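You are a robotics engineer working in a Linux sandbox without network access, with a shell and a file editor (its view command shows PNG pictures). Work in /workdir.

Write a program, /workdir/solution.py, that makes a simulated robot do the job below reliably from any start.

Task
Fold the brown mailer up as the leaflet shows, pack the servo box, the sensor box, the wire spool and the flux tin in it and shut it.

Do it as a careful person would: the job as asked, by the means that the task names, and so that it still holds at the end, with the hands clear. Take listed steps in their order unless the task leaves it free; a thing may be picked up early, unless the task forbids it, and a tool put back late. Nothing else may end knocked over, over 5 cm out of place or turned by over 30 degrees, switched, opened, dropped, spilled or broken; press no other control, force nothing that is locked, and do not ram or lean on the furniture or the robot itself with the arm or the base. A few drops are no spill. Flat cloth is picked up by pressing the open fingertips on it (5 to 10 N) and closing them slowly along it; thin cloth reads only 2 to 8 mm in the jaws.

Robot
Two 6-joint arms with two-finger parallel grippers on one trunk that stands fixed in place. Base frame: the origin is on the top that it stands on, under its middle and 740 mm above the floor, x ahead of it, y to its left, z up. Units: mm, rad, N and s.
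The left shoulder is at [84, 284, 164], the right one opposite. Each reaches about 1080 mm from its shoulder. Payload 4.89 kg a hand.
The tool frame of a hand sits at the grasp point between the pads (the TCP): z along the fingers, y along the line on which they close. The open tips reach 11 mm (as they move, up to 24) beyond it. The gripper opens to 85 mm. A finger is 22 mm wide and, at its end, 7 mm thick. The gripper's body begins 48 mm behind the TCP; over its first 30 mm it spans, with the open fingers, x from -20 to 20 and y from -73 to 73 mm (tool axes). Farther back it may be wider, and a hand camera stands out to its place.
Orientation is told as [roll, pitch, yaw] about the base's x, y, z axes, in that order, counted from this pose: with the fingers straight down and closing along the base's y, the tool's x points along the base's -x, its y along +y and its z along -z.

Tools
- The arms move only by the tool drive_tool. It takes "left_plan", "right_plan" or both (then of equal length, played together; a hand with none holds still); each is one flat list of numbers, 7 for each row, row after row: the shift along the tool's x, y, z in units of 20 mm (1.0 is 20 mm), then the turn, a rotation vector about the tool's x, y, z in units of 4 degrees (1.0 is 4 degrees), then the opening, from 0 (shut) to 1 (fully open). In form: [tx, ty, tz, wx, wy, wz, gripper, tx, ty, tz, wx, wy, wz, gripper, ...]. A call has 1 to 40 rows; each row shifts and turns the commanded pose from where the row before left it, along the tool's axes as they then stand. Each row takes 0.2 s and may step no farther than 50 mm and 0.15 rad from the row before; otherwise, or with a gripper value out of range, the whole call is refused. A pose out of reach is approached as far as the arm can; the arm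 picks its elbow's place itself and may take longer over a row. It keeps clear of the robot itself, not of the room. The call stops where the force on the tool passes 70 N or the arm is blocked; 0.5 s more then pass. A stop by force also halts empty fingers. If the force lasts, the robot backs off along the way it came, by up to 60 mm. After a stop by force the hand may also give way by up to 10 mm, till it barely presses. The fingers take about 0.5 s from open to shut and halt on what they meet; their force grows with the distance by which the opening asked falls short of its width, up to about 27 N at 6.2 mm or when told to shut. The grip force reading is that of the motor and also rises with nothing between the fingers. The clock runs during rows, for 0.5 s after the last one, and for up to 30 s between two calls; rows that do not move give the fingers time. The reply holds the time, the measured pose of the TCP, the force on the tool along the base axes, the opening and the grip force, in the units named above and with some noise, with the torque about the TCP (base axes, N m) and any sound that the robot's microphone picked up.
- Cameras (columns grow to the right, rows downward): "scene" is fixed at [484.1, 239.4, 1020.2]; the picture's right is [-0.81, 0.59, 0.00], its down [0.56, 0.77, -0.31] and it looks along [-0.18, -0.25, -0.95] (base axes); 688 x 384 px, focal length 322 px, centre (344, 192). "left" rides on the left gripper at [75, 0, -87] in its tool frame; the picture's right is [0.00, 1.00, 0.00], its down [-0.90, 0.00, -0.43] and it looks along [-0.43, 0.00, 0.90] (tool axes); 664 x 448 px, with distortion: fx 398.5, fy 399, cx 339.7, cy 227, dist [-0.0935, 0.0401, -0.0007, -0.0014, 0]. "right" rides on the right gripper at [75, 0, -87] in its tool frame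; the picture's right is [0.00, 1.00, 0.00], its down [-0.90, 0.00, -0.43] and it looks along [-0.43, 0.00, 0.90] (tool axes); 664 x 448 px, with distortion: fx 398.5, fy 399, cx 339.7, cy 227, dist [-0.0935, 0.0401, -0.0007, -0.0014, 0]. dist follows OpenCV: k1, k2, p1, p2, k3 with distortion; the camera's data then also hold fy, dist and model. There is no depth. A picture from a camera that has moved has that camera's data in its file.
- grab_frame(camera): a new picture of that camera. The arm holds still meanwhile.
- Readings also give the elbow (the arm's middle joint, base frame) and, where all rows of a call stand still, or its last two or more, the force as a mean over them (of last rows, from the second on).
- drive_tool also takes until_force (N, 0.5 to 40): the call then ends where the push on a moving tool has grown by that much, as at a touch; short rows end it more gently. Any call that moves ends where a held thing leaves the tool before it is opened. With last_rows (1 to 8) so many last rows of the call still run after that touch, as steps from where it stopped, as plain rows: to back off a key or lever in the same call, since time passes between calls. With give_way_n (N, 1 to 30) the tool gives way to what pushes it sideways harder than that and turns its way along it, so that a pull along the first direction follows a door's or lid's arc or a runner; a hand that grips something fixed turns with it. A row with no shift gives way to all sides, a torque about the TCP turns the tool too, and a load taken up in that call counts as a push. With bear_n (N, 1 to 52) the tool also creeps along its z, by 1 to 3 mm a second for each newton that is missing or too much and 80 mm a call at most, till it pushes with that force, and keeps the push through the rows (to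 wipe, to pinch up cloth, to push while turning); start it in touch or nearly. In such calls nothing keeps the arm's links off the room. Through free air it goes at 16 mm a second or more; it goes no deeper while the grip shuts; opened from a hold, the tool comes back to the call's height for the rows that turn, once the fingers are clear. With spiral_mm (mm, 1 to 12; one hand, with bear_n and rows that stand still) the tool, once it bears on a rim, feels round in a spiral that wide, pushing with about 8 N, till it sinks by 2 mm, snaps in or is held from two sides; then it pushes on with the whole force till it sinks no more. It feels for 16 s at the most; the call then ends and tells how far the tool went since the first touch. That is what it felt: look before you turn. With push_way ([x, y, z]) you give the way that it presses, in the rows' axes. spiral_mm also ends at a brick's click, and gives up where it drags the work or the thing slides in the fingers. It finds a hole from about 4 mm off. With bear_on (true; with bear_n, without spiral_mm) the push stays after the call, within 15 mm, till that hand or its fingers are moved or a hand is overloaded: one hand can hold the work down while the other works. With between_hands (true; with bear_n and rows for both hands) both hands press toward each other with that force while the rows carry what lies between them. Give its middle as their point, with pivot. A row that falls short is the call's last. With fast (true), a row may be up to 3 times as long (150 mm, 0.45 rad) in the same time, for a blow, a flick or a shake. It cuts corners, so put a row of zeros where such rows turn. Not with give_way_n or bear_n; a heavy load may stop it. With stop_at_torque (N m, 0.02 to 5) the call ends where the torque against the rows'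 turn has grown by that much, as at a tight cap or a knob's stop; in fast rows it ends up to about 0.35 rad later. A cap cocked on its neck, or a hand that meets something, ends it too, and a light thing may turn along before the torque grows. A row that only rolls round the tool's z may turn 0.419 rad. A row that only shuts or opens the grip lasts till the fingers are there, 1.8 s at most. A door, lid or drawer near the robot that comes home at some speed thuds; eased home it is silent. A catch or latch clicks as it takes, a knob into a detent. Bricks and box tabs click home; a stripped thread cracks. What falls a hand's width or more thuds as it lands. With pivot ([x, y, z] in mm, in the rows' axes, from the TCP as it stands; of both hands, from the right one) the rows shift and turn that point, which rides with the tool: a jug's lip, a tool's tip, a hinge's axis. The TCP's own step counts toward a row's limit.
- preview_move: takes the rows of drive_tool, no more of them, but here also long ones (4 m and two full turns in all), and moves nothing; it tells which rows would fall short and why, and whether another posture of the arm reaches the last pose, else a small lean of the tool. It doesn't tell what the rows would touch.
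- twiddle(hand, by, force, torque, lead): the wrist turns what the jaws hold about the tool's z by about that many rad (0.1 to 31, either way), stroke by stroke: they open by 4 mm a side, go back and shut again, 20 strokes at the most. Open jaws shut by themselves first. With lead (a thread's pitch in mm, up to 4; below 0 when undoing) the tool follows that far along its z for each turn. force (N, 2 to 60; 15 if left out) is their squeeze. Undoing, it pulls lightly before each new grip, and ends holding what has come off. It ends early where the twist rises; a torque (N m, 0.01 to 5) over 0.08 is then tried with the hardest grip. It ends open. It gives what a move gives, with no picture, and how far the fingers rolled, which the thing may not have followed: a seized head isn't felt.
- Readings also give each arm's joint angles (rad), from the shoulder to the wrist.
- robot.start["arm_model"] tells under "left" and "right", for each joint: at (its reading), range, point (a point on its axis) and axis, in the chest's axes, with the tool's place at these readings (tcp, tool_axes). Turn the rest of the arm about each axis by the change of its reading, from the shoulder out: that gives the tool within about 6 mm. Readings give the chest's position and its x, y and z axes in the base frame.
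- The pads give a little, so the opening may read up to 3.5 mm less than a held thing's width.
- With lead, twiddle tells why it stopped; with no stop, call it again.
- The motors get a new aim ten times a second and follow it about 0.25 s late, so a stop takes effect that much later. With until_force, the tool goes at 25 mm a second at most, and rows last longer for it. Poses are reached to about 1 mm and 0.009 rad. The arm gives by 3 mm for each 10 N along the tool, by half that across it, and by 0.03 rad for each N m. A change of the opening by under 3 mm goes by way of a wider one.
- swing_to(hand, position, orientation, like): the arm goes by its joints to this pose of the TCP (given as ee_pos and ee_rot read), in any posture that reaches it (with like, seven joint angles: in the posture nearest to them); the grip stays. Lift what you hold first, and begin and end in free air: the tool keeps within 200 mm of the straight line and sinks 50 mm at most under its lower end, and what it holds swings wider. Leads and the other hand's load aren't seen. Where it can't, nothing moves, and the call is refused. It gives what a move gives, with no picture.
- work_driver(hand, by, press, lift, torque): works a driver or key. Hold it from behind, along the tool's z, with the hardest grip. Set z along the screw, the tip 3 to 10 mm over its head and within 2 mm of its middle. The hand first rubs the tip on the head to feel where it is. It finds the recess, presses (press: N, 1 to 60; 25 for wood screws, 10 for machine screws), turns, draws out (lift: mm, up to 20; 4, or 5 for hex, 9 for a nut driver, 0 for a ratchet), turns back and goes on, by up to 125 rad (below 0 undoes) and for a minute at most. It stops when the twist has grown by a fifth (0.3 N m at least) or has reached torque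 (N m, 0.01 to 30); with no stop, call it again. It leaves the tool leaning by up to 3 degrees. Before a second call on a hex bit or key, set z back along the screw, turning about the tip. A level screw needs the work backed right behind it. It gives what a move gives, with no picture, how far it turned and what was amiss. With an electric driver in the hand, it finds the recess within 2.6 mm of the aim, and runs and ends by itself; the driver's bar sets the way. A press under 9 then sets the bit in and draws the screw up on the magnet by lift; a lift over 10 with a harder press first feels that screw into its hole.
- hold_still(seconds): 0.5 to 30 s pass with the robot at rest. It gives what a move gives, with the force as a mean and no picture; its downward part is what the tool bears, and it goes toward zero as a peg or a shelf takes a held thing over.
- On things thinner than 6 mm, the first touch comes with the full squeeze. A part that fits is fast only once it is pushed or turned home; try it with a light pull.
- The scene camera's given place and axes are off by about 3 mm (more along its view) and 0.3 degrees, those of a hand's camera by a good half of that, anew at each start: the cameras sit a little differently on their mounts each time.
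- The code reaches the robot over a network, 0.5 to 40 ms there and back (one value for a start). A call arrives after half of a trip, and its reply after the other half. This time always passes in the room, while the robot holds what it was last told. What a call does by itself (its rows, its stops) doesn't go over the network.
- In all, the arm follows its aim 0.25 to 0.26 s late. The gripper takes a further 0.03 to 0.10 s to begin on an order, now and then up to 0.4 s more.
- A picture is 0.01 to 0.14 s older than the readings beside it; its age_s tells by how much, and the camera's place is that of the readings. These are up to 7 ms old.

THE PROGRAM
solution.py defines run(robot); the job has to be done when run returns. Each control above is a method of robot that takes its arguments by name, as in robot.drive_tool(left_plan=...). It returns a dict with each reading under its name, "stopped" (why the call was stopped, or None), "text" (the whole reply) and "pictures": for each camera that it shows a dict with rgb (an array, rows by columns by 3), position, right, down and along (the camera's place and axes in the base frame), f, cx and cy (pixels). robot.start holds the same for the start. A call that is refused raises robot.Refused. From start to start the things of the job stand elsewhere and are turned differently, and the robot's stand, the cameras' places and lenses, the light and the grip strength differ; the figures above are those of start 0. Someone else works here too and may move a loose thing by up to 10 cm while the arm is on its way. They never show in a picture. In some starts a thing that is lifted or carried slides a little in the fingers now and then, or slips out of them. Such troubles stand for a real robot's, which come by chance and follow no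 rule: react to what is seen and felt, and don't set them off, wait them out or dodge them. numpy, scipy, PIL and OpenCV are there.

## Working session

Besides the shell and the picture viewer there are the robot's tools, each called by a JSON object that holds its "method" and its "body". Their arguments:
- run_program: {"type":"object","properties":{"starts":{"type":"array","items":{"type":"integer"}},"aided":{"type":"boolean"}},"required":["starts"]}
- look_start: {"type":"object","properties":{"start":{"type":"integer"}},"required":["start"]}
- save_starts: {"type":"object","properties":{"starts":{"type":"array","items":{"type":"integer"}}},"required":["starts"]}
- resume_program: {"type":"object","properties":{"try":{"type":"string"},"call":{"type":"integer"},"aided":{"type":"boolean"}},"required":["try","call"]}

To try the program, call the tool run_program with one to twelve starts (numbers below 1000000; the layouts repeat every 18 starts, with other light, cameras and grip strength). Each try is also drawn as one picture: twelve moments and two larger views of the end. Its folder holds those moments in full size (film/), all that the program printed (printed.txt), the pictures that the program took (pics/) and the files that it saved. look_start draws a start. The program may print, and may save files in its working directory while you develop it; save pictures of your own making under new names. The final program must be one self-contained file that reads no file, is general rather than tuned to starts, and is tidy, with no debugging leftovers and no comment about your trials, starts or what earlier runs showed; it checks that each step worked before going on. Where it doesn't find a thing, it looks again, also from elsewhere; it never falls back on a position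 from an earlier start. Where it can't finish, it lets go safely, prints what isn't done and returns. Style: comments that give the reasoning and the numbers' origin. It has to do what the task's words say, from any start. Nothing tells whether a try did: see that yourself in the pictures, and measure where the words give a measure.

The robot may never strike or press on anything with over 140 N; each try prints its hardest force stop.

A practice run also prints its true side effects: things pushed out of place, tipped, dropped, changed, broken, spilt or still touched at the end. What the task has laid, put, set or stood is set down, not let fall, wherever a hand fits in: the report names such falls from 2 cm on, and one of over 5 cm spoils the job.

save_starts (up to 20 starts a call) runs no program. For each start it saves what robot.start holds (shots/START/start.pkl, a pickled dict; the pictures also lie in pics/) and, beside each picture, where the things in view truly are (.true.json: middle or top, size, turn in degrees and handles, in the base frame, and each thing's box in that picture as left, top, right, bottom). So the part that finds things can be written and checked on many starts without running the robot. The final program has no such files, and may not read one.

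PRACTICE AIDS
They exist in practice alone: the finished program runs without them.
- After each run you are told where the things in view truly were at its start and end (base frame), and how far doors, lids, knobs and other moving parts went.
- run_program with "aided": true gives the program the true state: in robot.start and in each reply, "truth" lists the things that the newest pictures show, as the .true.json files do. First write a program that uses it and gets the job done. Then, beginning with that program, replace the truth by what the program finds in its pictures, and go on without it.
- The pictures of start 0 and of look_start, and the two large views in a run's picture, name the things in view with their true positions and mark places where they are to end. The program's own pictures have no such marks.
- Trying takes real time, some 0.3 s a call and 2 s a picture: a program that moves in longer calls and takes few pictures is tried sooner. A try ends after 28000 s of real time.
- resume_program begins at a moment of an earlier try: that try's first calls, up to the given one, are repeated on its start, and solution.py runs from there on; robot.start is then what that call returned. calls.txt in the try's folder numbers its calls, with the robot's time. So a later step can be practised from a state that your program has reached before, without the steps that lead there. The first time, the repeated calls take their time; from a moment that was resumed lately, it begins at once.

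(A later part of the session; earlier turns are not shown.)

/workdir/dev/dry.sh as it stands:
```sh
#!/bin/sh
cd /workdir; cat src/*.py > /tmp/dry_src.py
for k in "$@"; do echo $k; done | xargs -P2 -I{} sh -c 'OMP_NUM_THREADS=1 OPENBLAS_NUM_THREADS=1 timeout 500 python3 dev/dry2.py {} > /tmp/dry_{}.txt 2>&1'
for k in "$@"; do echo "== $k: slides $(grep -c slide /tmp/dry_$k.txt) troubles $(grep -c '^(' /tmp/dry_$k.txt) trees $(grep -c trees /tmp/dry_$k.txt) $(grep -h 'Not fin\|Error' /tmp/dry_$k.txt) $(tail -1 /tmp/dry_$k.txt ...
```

```bash
cd /workdir; cat dev/h.py; cat dev/dry2.py; cat dev/fake.py
```

```text
# ======== dev harness
import time, pickle, traceback, builtins, os, resource
np.set_printoptions(precision=1,suppress=True,linewidth=220)
TN={'front':'front wall','back':'back wall','lid':'lid','tuck':'tuck flap'}
for s_,w_ in ((1,'right'),(-1,'left')):
    for a_,b_ in (('front ear','front ear'),('back ear','back ear'),('wing','lid wing'),('outer','outer wall'),('top','wall top'),('inner','inner wall')): TN[a_,s_]=w_+' '+b_
SHORT={k:(k if isinstance(k,str) else ''.join(w[0] for w in k[0].split())+'+-'[k[1]<0]) for k in TN}
class Enough(BaseException): pass
class Spy:
    def __init__(s,robot):
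        s.r=robot; s.start=robot.start; s.Refused=robot.Refused; s.T={}; s.seen=set(); s.note(robot.start); s.b=None; s.n=0; s.told={}; s.h='left'; s.t=robot.start['time']; s.f=open('rows.txt','w')
    def note(s,l):
        s.seen=set()
        for t in l.get('truth',[]): s.T[t['name']]=t; s.seen.add(t['name'])
        return l
    def folds(s): return ' '.join('%s=%d'%(SHORT[k],s.T['brown mailer '+n]['now']) for k,n in TN.items() if 'brown mailer '+n in s.T and s.told.get(k,0)!=round(s.T['brown mailer '+n]['now']) and not s.told.update({k:round(s.T['brown mailer '+n]['now'])}))
    def __getattr__(s,name):
        f=getattr(s.r,name)
        def g(**k):
            if s.t>STOP_T: raise Enough()
            l=s.note(f(**k)); s.n+=1; s.t=l.get('time',s.t)
            if name=='preview_move' and 'fall short' in l['text']: print('    PREVIEW',l['text'][:400].replace('\n',' '))
            if name in('drive_tool','hold_still'):
                h=s.h='left' if 'left_plan' in k else 'right' if 'right_plan' in k else s.h; m=s.b.mailer or Mailer(0,0,0); t=s.T.get('brown mailer',{})
                F=np.array(l.get(h+'_mean force',l[h+'_force']))
                builtins.print(' #%d %s t%.0f'%(s.n,h[0],l['time']),m.from_base(np.array(l[h+'_ee_pos'])),'F',F@m.axes,'w%.1f'%l[h+'_gripper_width'],s.folds(),'H',np.array(l[OTHER[h]+'_force'])@m.axes,m.from_base(np.array(t.get('centre',[0,0,0])))[:2],'%.0f'%wrap(t.get('yaw',0)-m.yaw),t.get('tilt') or '',(l['stopped'] or '')[:110],[x for x in l['text'].split('\n') if 'lick' in x or 'hear' in x or 'thud' in x] or '',file=s.f,flush=True)
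            return l
        return g
_run=run
def run(robot):
    global print
    f=open('log.txt','w'); spy=Spy(robot); recs=[]; t0=time.time()
    def print(*a):
        for o in (f,spy.f): builtins.print('[%d t%.0f]'%(spy.n,spy.t),*a,file=o,flush=True)
    def true_mailer(b):
        t=spy.T.get('brown mailer')
        return t and Mailer(t['centre'][0],t['centre'][1],t['yaw'],{**b.mailer.folds,**{k:spy.T['brown mailer '+n]['now'] for k,n in TN.items() if 'brown mailer '+n in spy.seen}})
    def compare(b,tag,names=()):
        m=true_mailer(b)
        if not m: return print('   ',tag,b.mailer.place,' '.join('%s=%.0f'%(SHORT[k],b.mailer.folds[k]) for k in names))
        e=np.r_[m.from_base(b.mailer.origin)[:2],wrap(b.mailer.yaw-m.yaw)]; d={k:b.mailer.folds[k]-m.folds[k] for k in TN}
        fast=[k for k in held_fast(m.folds) if k in held_fast(b.mailer.folds)]
        bad=length(e[:2])>4 or abs(e[2])>2.5 or any(abs(d[k])>10 for k in TN if k not in fast)
        print('   ',tag,'err',e,' '.join('%s=%.0f(%+.0f)'%(SHORT[k],m.folds[k],d[k]) for k in TN if k in names or abs(d[k])>4 and k not in fast),'BAD' if bad else '')
        if bad and OVERRIDE: b.adopt(state_of(m))
    def wrap_method(cls,name):
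        def deco(g):
            old=getattr(cls,name); setattr(cls,name,lambda *a,**k:g(old,*a,**k))
        return deco
    @wrap_method(Lookout,'__init__')
    def _(old,b,r): spy.b=b; b.mailer=None; old(b,r)
    @wrap_method(Lookout,'view')
    def _(old,b,camera,picture=None):
        v=old(b,camera,picture); B=[b.arms.balls(h) for h in HANDS]
        v.rec=dict(call=0 if picture else spy.n,camera=camera,balls=np.vstack([B[0][0],B[1][0]]).astype('f4'),radii=np.r_[B[0][1],B[1][1]].astype('f4'),mount=b.mounts[camera].copy(),truth=[spy.T[n] for n in spy.seen],leaflet=b.leaflet and b.leaflet.corners(),board=b.board and b.board.corners(4),pose=b.arms.pose(camera) if camera!='scene' else None)
        recs.append(('view',v.rec)); return v
    @wrap_method(Lookout,'judge')
    def _(old,b,views,guesses,limits,spread):
        t=time.process_time(); fit=old(b,views,guesses,limits,spread); m=true_mailer(b)
        recs.append(('judge',dict(views=[v.rec for v in views],guesses=guesses,limits=limits,spread=spread,state=fit.state,truth=m and state_of(m))))
        print('      judge',[v.rec['call'] for v in views],views[-1].camera,'match %.2f stray %.2f'%(fit.match,stray_share(views,fit.state)),'sig',fit.sigma[:3],[round(float(fit.sigma[SLOT[n]]),1) for n in limits],'%.1fs'%(time.process_time()-t)); return fit
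    @wrap_method(Lookout,'look')
    def _(old,b,outcomes=({},),limits=None,**k):
        try: old(b,outcomes,limits,**k)
        except Trouble as e:
            print('    LOOK FAILED',e)
            if not OVERRIDE: raise
        compare(b,'look',list(limits or ()))
    @wrap_method(Lookout,'glance')
    def _(old,b,hand):
        was=b.mailer.place
        prior=state_of(b.mailer)
        try: return old(b,hand)
        finally:
            m=true_mailer(b); recs.append(('glance',dict(view=[r for k,r in recs if k=='view'][-1],prior=prior,truth=m and state_of(m))))
            compare(b,'glance %s moved %s'%(last_match[0],b.mailer.place-was))
    global borne_out
    last_match=['']; old_borne=borne_out
    def borne_out(views,fit,match): last_match[0]='m%.2f s%.2f'%(fit.match,stray_share(views,fit.state)); return old_borne(views,fit,match)
    @wrap_method(Lookout,'find_room')
    def _(old,b,views,margin):
        r=old(b,views,margin); T=spy.T; ax=lambda s:np.degrees(np.arctan2(s.axes[1,0],s.axes[0,0]))
        tr=lambda key:[(np.array(t['centre'][:2]),t['yaw']) for n,t in T.items() if key in n and 'centre' in t][:1]
        print('    room',r,'table',b.room.table.origin[:2],'%.0f'%ax(b.room.table),'leaflet',(b.leaflet.origin+96*heading(ax(b.leaflet)+90))[:2],'%.0f'%ax(b.leaflet),tr('leaflet'),'board',b.board.origin[:2],'%.0f'%ax(b.board),tr('board'),'blank',b.mailer.place); return r
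    @wrap_method(Lookout,'calibrate')
    def _(old,b):
        old(b); print('    mounts',*[np.round(b.mounts[h]*[1,1,1,10,10,10],1) for h in HANDS]); compare(b,'calibrated')
    @wrap_method(Lookout,'note_things')
    def _(old,b,view,things=None,enough=SEEN):
        found=old(b,view,things,enough); out=[]
        for t in things or b.things:
            T=spy.T.get(t.name)
            if t in found: out.append('%s %s'%(t.name[:4],'%s/%s'%(t.place,t.foot) if not T else np.r_[t.place[:2]-T['centre'][:2],0 if t.round else wrap(t.place[2]-T['yaw'],180),t.foot+t.height/2-T['centre'][2]]))
            elif things: out.append(t.name[:4]+' MISSED')
            if things and T and t.foot==CARD: out.append('in box at %s %.0f'%(true_mailer(b).from_base(np.array(T['centre'])),wrap(T['yaw']-b.mailer.yaw,180)))
        print('    things',view.rec['call'],view.camera,*out); return found
    @wrap_method(Thing,'slide_in')
    def _(old,t,view,p,R):
        r=old(t,view,p,R); T=spy.T.get(t.name); print('    slide_in',r,T and (np.array(T['centre'])-p)@R); return r
    @wrap_method(Lookout,'might_be')
    def _(old,b,a): n=spy.n; r=old(b,a); print('    might_be',r,'calls',spy.n-n); return r
    @wrap_method(Worker,'slide')
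    def _(old,b,h,g,c): print('  slide',h,'clamp' if g.clamps else 'drag',c[0],c[-1],len(c)); old(b,h,g,c)
    @wrap_method(Worker,'bring_out')
    def _(old,b,t): was=t.place; old(b,t); print('  brought out',was,t.place,b.grasp[1:])
    @wrap_method(Worker,'prepare')
    def _(old,b,task):
        h,m=old(b,task); o=b.holding and b.holding[1]
        print('  prepared',h,m.p[2],m.R[2][:,2]*100,'hold',o and (o.p[3],o.R[3][:,2]*100),'cpu %.0f real %.0f mem %d'%(time.process_time(),time.time()-t0,resource.getrusage(0).ru_maxrss/1e3)); return h,m
    @wrap_method(Job,'stand_clear')
    def _(old,b):
        old(b); spy.grab_frame(camera='scene'); print('FINAL',' '.join('%s=%d'%(SHORT[k],spy.T['brown mailer '+n]['now']) for k,n in TN.items() if 'brown mailer '+n in spy.T))
    try: (RUN or _run)(spy)
    except Enough: print('ENOUGH')
    except Exception: print('CRASH',traceback.format_exc())
    print('END cpu %.0f real %.0f'%(time.process_time(),time.time()-t0),os.getpid(),os.cpu_count())
    pickle.dump(recs,open('recs.pkl','wb'))
# kinematic dry run of the whole job: perception is stubbed with the expected outcome
import sys,time,os,pickle,json; sys.path[:0]=['/workdir','/workdir/dev']
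import numpy as np, types
S=types.ModuleType('solution'); sys.modules['solution']=S
exec(compile(''.join(open('/workdir/src/'+f).read() for f in sorted(os.listdir('/workdir/src'))),'/tmp/dry_src.py','exec'),S.__dict__)
x0=open('/workdir/dev/x0.py').read(); exec(x0[x0.index('def wall('):x0.index('class Spy')],S.__dict__)
import fake
np.set_printoptions(precision=1,suppress=True,linewidth=200)
start,seed=map(int,(sys.argv[1]+'.0').split('.')[:2]); rng=np.random.default_rng(seed*100+start); N=float(seed>0); robot=fake.Fake(S,start); T={t['name']:t for t in robot.start['truth']}; robot.l['text']=''; robot.start['text']=''
def hs(seconds): robot.l=dict(robot.l,time=robot.l['time']+seconds); return robot.l
robot.hold_still=hs; robot.preview_move=lambda **k:dict(text="")
L,W,J=S.Lookout,S.Worker,S.Job; t0=time.process_time(); pics=[0]
class V:
    def without(s,p): return s
def view(b,camera,picture=None):
    v=V(); v.camera=camera; pics[0]+=1
    if camera!='scene':
        p,R=b.arms.aim[camera]; v.eye=p+R@S.CAMERA_PLACE; v.axes=S.CAMERA_AXES@R.T; B=[b.arms.balls(h) for h in S.HANDS]; v.B=np.vstack([B[0][0],B[1][0],S.MAST_BALLS[:,:3]]),np.r_[B[0][1],B[1][1],S.MAST_BALLS[:,3]]
    return v
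L.view=view
def refined(views,state,expected,spread,reaches=0):
    I=np.diag(spread**-2.); r=S.Rims(state)
    for v in views:
        rays=S.unit(r.points-v.eye); I=I+r.promise(v.camera,v.eye,v.axes,(abs(rays@v.axes[:2].T)<(rays@v.axes[2])[:,None]*S.CAMERA_FIELD).all(1)&~S.hidden(v.eye,rays,*v.B))
    return S.Fit(state,I,S.sigmas(I),1.)
S.refined=refined
def judge(b,views,guesses,limits,spread):
    g=guesses[0].copy(); g[:3]+=N*rng.normal(size=3)*[1.2,1.2,.6]
    for n in list(limits)[:1]: g[S.SLOT[n]]+=N*rng.normal()*(1 if len(limits)==2 and 'lid' in limits and 'back' in limits else 2)
    if N and 'back' not in limits and 65<g[S.SLOT['back']]<82: g[S.SLOT['back']]=rng.uniform(70.5,80)
    if N and not b.holding and len(views)==1 and limits and rng.random()<.05:
        for _ in range(20):
            h=g.copy(); h[:3]+=np.r_[S.heading(rng.uniform(0,360))[:2]*rng.uniform(30,100),rng.uniform(-10,10)]; m=S.mailer_of(h)
            if b.room.card_slack(m.origin+S.rim_points(m.folds)@m.axes.T)>-5 and b.room.on_table(m.origin)>80 and min(S.slab_gap(list(m.slabs().values()),*b.arms.balls(k)) for k in S.HANDS)>10: print('   MOVED',h[:3]-g[:3]); g=h; break
    f=refined(views,g,0,spread)
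    if VERB: print('     view',len(views),views[-1].camera,f.sigma[:3],[round(f.sigma[S.SLOT[n]],1) for n in limits])
    return f
L.judge=judge; L.of_mailer=lambda b,v:v; S.fitted=lambda views,G,l,sp:refined(views,G[0]+np.r_[N*rng.normal(size=3)*[.8,.8,.4],np.zeros(len(G[0])-3)],0,sp); S.borne_out=lambda *a:True; VERB=len(sys.argv)>2
def find_room(b,views,margin):
    k=start%18; r=S.true_room(k)
    for sl in r.things+[r.table]: sl.__init__(sl.origin+N*rng.normal(size=3)*[4,4,0],sl.axes,sl.outline,sl.half)
    pass; b.leaflet=r.things[0]; bd=S.LAY[k][2]; b.board=S.Slab([*bd[:2],4],S.turn(S.EZ,bd[2]),S.centred(S.BOARD),4)
    tb=S.Slab(r.table.at(425,600),r.table.axes,S.centred(S.TABLE),0.); b.room=S.Room(tb,S.walls_by(tb,np.array(S.LAY[k][1]),np.array(bd)),[r.things[0].grown(margin),r.things[1].grown(margin/4)]); b.mailer=S.Mailer(*S.LAY[k][0]); return True
L.find_room=find_room
def note(b,view,things=None,enough=0):
    for i,t in enumerate(b.things):
        if t.place is None:
            t.place=np.r_[T[t.name]['centre'][:2],T[t.name]['yaw']] if t.name in T else np.r_[b.board.at(*[(50,60),(-50,60),(50,-60),(-50,-60)][i])[:2],0]
    return things or b.things
L.note_things=note; S.Thing.slide_in=lambda *a:0
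W.press=lambda *a,**k:None
S.Arms.force=lambda s,h:np.zeros(3)
want=[3.]; wd=S.Arms.width
S.Arms.width=lambda s,h:wd(s,h) or want[0]
bo=W.bring_out
def bring_out(b,t): was=t.place; bo(b,t); want[0]=3.; print("   brought out",was,t.place,b.grasp)
W.bring_out=bring_out
pk=J.pack
def pack(b,t):
    if N and rng.random()<.3:
        was=t.place.copy(),t.foot
        for _ in range(30):
            t.place=was[0]+np.r_[S.heading(rng.uniform(0,360))[:2]*rng.uniform(30,100),rng.uniform(-30,30)]; ar=t.place*[1,1,0]+S.ring(36,0,8); ft={b.support(p) for p in ar}
            if ft in({0.},{S.BOARD_TOP}) and S.slab_gap([o.slab() for o in b.things if o is not t]+list(b.mailer.slabs().values())+[b.leaflet],ar+10*S.EZ,0)>5 and np.hypot(t.place[0]-60,abs(t.place[1])-420)>120: t.foot=ft.pop(); print('   MOVED',t.name,t.place,t.foot); break
        else: t.place,t.foot=was
    pk(b,t); want[0]=3.; print('   t=%.0f cpu=%.0f'%(b.arms.reply['time'],time.process_time()-t0))
J.pack=pack
pu=W.pick_up
def pick_up(b,t,g,h):
    want[0]=g[0][2]
    try: pu(b,t,g,h)
    except S.Trouble: want[0]=3.; raise
so=W.stow
def stow(b,*a):
    try: so(b,*a)
    finally: want[0]=3.
W.stow=stow
W.pick_up=pick_up
def pick(b,h,m): b.arms.drive(h,m.poses(b.mailer)[1:],step=10)
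W.pick=pick
la=J.latch
def latch(b,h,m,s): la(b,h,m,s); b.clicked[s]=True
J.latch=latch
sl=W.slide
def slide(b,h,g,c): print('   slide',h,'clamp' if g.clamps else 'drag',c[0],c[-1],len(c)); sl(b,h,g,c)
W.slide=slide
pr=W.prepare
def tl(b,h,m): b.arms.drive(h,m.poses(b.mailer)[1:2]); return True
W.try_lid=tl; L.might_be=lambda b,a:np.zeros(len(a),bool)
bt=S.Route.by_trees
def by_trees(r,tr):
    t=time.process_time(); p=bt(r,tr); print('      trees',r.hand,r.ends*57.3 if not p else '',r.end_slack,p and len(p),'%.1fs'%(time.process_time()-t)); return p
S.Route.by_trees=by_trees
def prepare(b,task):
    st=task.staff(b.room,b.mailer,b.holding); print('   t=%.0f cpu=%.0f'%(b.arms.reply['time'],time.process_time()-t0),st and '%.1f/%.1f %s'%(st[0],task.ideal,st[1]),end=' '); return pr(b,task)
W.prepare=prepare
S.run(robot); print('END t=%.0f cpu=%.0f pics=%d'%(robot.l['time'],time.process_time()-t0,pics[0]))
# kinematic stand-in for the robot: rows are followed exactly, no forces
import pickle,json,numpy as np
class Fake:
    class Refused(Exception): pass
    def __init__(s,S,start):
        s.S=S; s.start=pickle.load(open(f'/workdir/shots/{start}/start.pkl','rb')); T=[]
        for c in ('scene','left','right'): T+=json.load(open(f'/workdir/shots/{start}/pics/000_{c}.true.json'))['things']
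        s.start['truth']=T; s.l=dict(s.start); s.t=0
    def drive_tool(s,**k):
        S=s.S; l=dict(s.l)
        for h in ('left','right'):
            if h+'_plan' not in k: continue
            p=np.array(l[h+'_ee_pos'],float); R=S.Rotation.from_euler('xyz',l[h+'_ee_rot']).as_matrix()@S.TOOL_DOWN
            rows=np.reshape(k[h+'_plan'],(-1,7)); assert len(rows)<=40
            for r in rows:
                assert np.linalg.norm(r[:3])*20<=50 and np.radians(np.linalg.norm(r[3:6])*4)<=.15
                p=p+R@r[:3]*20; R=R@S.Rotation.from_rotvec(np.radians(r[3:6]*4)).as_matrix()
            l[h+'_ee_pos']=p; l[h+'_ee_rot']=S.Rotation.from_matrix(R@S.TOOL_DOWN).as_euler('xyz'); l[h+'_gripper_width']=rows[-1,6]*85
            l[h+'_joint angles']=np.insert(S.inverse_kinematics(h,p,R)[0],2,0)
        l['time']+=len(rows)*.2+.5; s.l=l; return l
    def grab_frame(s,camera): return s.start
```

```bash
cd /workdir; sed -n 85,150p src/74_work.py; grep -v "trees" /tmp/dry_11.1.txt | head -60
```

```text
            self.arms.drive(hand, poses[1::-1], step=30)

    def retreat(self):
        """After a step that went wrong, each hand leaves the card along its fingers, the holding one last."""
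        arms, card = self.arms, list(self.mailer.slabs().values())
        for hand in HANDS:
            p, R = arms.aim[hand]
            if not (self.holding and self.holding[0] == hand) and min(slab_gap(card, *arms.balls(hand)), p[2] - 50) < 20:
                with contextlib.suppress(Trouble):
                    if not arms.opening[hand] and arms.width(hand) > 1 and arms.carrying != hand:
                        arms.drive(hand, [], arms.width(hand) + 14, rest=3)
                    arms.drive(hand, [(p + 3 * EZ - 15 * R[:, 2], R)], step=4)
                    arms.drive(hand, [(p + 10 * EZ - 80 * R[:, 2], R)], step=15)
        with contextlib.suppress(Trouble):
            self.let_go()

    def in_mailer(self, hand):
        """A hand's aim in the mailer's frame."""
        p, R = self.arms.aim[hand]
        return self.mailer.from_base(p), self.mailer.axes.T @ R

    def slide(self, hand, grip, chain):
        """Slide the mailer over the table through a chain of places, or drag it a stroke along that."""
        if not grip.clamps:
            chain = chain[np.r_[0, np.cumsum(length(np.diff(chain[:, :2], axis=0)))] < DRAG_STROKE]
            chain = chain[0] + (chain - chain[0]) / DRAG_SHARE
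            p, axes = placed(chain, grip.p[[1, 3]])
            chain = chain[:max(np.cumprod(self.room.pose_slack(hand, p, axes[:, None] @ grip.R[[1, 3]], grip.opening)[0].min(1) > -4).sum(), 2)]
        p, axes = placed(chain, grip.p)
        R, rims = axes @ grip.R[3], placed(chain, rim_points(self.mailer.folds))[0]
        passed = self.room.pose_slack(hand, np.vstack([p[:, 3], p[-1]]), np.vstack([R, R[[-1] * 4]]), grip.opening)[2:]
        self.take_hold(hand, grip, passed, (rims, np.full(rims.shape[1], 10.0)), newtons=DRAG_FORCE)
        start, (held, held_axes) = self.mailer.place, self.in_mailer(hand)
        p, R = placed(chain, held[None])[0][:, 0], axes @ held_axes
        try:
            if grip.clamps:
                self.arms.drive(hand, zip(p + EZ, R), step=18)
                self.arms.drive(hand, [(p[-1], R[-1])], rest=1)
            else:
                self.arms.drive(hand, zip(p, R), step=2.5, rest=2)
        finally:  # the mailer has come along as far as the hand got
            p, R = self.arms.aim[hand]
            yaw = np.degrees(np.arctan2(*(R @ held_axes.T)[1::-1, 0]))
            place = np.r_[(p - turn(EZ, yaw) @ held)[:2], yaw]
            self.mailer = self.mailer.moved(*place if grip.clamps else start + DRAG_SHARE * (place - start) * [1, 1, 0])
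        if not grip.clamps:
            self.let_go()
            self.look(place=12.0)

    def grips_to_slide(self):
        """The holds by which the mailer can be slid: first the plainest ones, then all."""
        folds = self.mailer.folds
        if folds["front"] > 70:
            grips = ON_FRONT + [hold for s in SIDES if latched(folds, s) for hold in ON_DOUBLE_WALL[s]]
        else:
            grips = [grip for grip in DRAG_GRIPS if grip.p[3, 1] < LID_Y or folds["back"] < 5]
        grips = [grip for grip, slack in zip(grips, usable(grips, [folds])) if slack > 0]
        plain = [grip for grip in grips if self.holding and grip is self.holding[1]
                 or grip.cost < 0.7 and (abs(grip.p[3, 0]) < 40 or abs(grip.p[3, 1]) < 10)]
        return [some for some in (plain, grips) if some]

    def make_room(self, task, hands=HANDS, elsewhere=False):
        """Slide the mailer to where the hands are less cramped at a task, and from where they can get it
        away again. Returns whether there was such a place."""
        def merit_at(place):
            if any(length((place - other) * SWEEP) < 80 for other in self.barred + [self.mailer.place] * elsewhere):
   slide left drag [123.3  78.9 -87.8] [ 11.3 120.9 -87.8] 9
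   t=66 cpu=6 -1.9/-1.4 left start the tuck flap
   slide left drag [ 52.5 121.8 -89.2] [ 24.5 121.8 -89.2] 3
   t=117 cpu=11 -1.0/-0.0 left start the front wall
   t=138 cpu=13 -11.7/-0.0 right raise the back wall
   slide right drag [ 25.9 120.6 -88.2] [277.9 162.6 -88.2] 23
(the hands find no way to fold the front wall)
   slide right drag [ 54.1 206.3 -87.2] [ 40.1  38.3 -87.2] 13
(the hands find no way to fold the front wall)
(the hands find no way to fold the front wall)
(the hands find no way to fold the front wall)
   slide right drag [ 14.3 141.3 -87.7] [ 42.3  29.3 -87.7] 9
   slide right drag [ 16.8  83.7 -88.3] [ 44.8  27.7 -88.3] 5
(the hands find no way to fold the front wall)
(the hands find no way to fold the front wall)
(the hands find no way to fold the front wall)
   slide left drag [ 16.   74.3 -90.3] [ 44.   32.3 -90.3] 4
   t=329 cpu=76 8.2/-0.4 right fold the back wall
(the hands find no way to fold the front wall)
(the hands find no way to fold the front wall)
(the hands find no way to fold the front wall)
(the hands find no way to fold the front wall)
(the hands find no way to fold the front wall)
(the hands find no way to fold the front wall)
(the hands find no way to fold the front wall)
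(the hands find no way to fold the front wall)
(the hands find no way to fold the front wall)
(the hands find no way to fold the front wall)
Not finished: the hands find no way to fold the front wall.
Not packed: servo box, sensor box, wire spool, flux tin
The mailer is not known to be shut.
END t=439 cpu=90 pics=57
```

```bash
cd /workdir; dev/dry.sh 11 16; grep -v trees /tmp/dry_11.txt | head -30;  grep -v trees /tmp/dry_16.txt | head -20; sed -n '/^def comfort/,$p' src/60_moves.py
```

```text
== 11: slides 10 troubles 0 trees 2  END t=1025 cpu=59 pics=95
== 16: slides 9 troubles 0 trees 2  END t=1028 cpu=64 pics=94
   slide left drag [126.  80. -87.] [ 14. 108. -87.] 9
   t=57 cpu=6 -2.6/-1.4 left start the tuck flap
   slide left drag [ 98.  80. -87.] [ 14. 108. -87.] 7
   slide left drag [ 84.  80. -87.] [ 14. 108. -87.] 6
   t=119 cpu=13 -15.3/-0.0 right raise the back wall
   t=153 cpu=15 -8.9/-0.4 right fold the back wall
   slide left drag [ 56.  94. -87.] [294. 234. -87.] 18
   slide left drag [140.  94. -87.] [266. 150. -87.] 10
   t=246 cpu=18 -3.9/-1.5 left start the front wall
   slide left drag [224. 108. -87.] [280. 108. -87.] 5
   t=294 cpu=24 -6.0/-2.5 right fold the front wall
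   t=331 cpu=25 -6.2/-1.5 right fold the right back ear
   t=366 cpu=26 -2.8/-1.8 right fold the right front ear
   slide left clamp [280. 108. -87.] [280. 164. 258.] 3
   t=392 cpu=30 -2.5/-1.5 left fold the left back ear
   slide right clamp [ 280.  164. -102.] [ 364.  248. -102.] 4
   t=435 cpu=33 -2.1/-1.8 left fold the left front ear
   t=473 cpu=33 -0.5/-0.5 right raise the right side
   t=522 cpu=34 -4.4/-4.3 right roll the right side in
   t=590 cpu=36 0.0/0.0 left raise the left side
   t=624 cpu=36 -1.9/-3.4 left roll the left side in
pack the servo box
   t=713 cpu=39
pack the sensor box
   brought out [ 197. -355.  160.] [ 229.4 -329.   155.2] Grasp(merit=np.float64(-1.7072440766447303), hand='right', grip=(90, -45, 50), opening=70)
   t=764 cpu=43
pack the wire spool
   t=791 cpu=43
pack the flux tin
   t=817 cpu=44
   slide left drag [149. -39. -96.] [ 23. 115. -96.] 12
   t=67 cpu=6 -2.8/-1.4 right start the tuck flap
   slide left drag [107.  31. -96.] [ 23. 115. -96.] 7
   t=115 cpu=10 -10.8/-0.0 right raise the back wall
   slide left drag [ 37. 101. -96.] [247.  45. -96.] 16
   t=183 cpu=14 -8.8/-0.4 right fold the back wall
   slide left drag [135. 101. -96.] [261. 143. -96.] 10
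start the front wall
   slide left drag [219. 101. -96.] [247. 143. -96.] 4
   t=308 cpu=26 -6.0/-2.5 right fold the front wall
   t=347 cpu=27 -3.4/-1.5 right fold the right back ear
   t=386 cpu=28 -2.9/-1.8 right fold the right front ear
   slide left clamp [247. 143. -96.] [247. 115. 129.] 16
   t=421 cpu=31 -1.5/-1.5 right fold the left back ear
   slide left clamp [247. 115. 129.] [191.  59. 129.] 3
   t=470 cpu=34 0.7/-1.8 right fold the left front ear
   t=499 cpu=35 1.1/-0.5 right raise the left side
   t=522 cpu=35 -5.1/-4.3 right roll the left side in
   slide left clamp [191.  59. 129.] [331. 115. 279.] 11
   t=603 cpu=40 0.0/0.0 right raise the right side
def comfort(slack):
    """A merit for slack: none of it rules a way out, more than 15 mm brings nothing more."""
    return np.where(slack > 0, np.minimum(slack - 15, 0) / 3, -np.inf)
```

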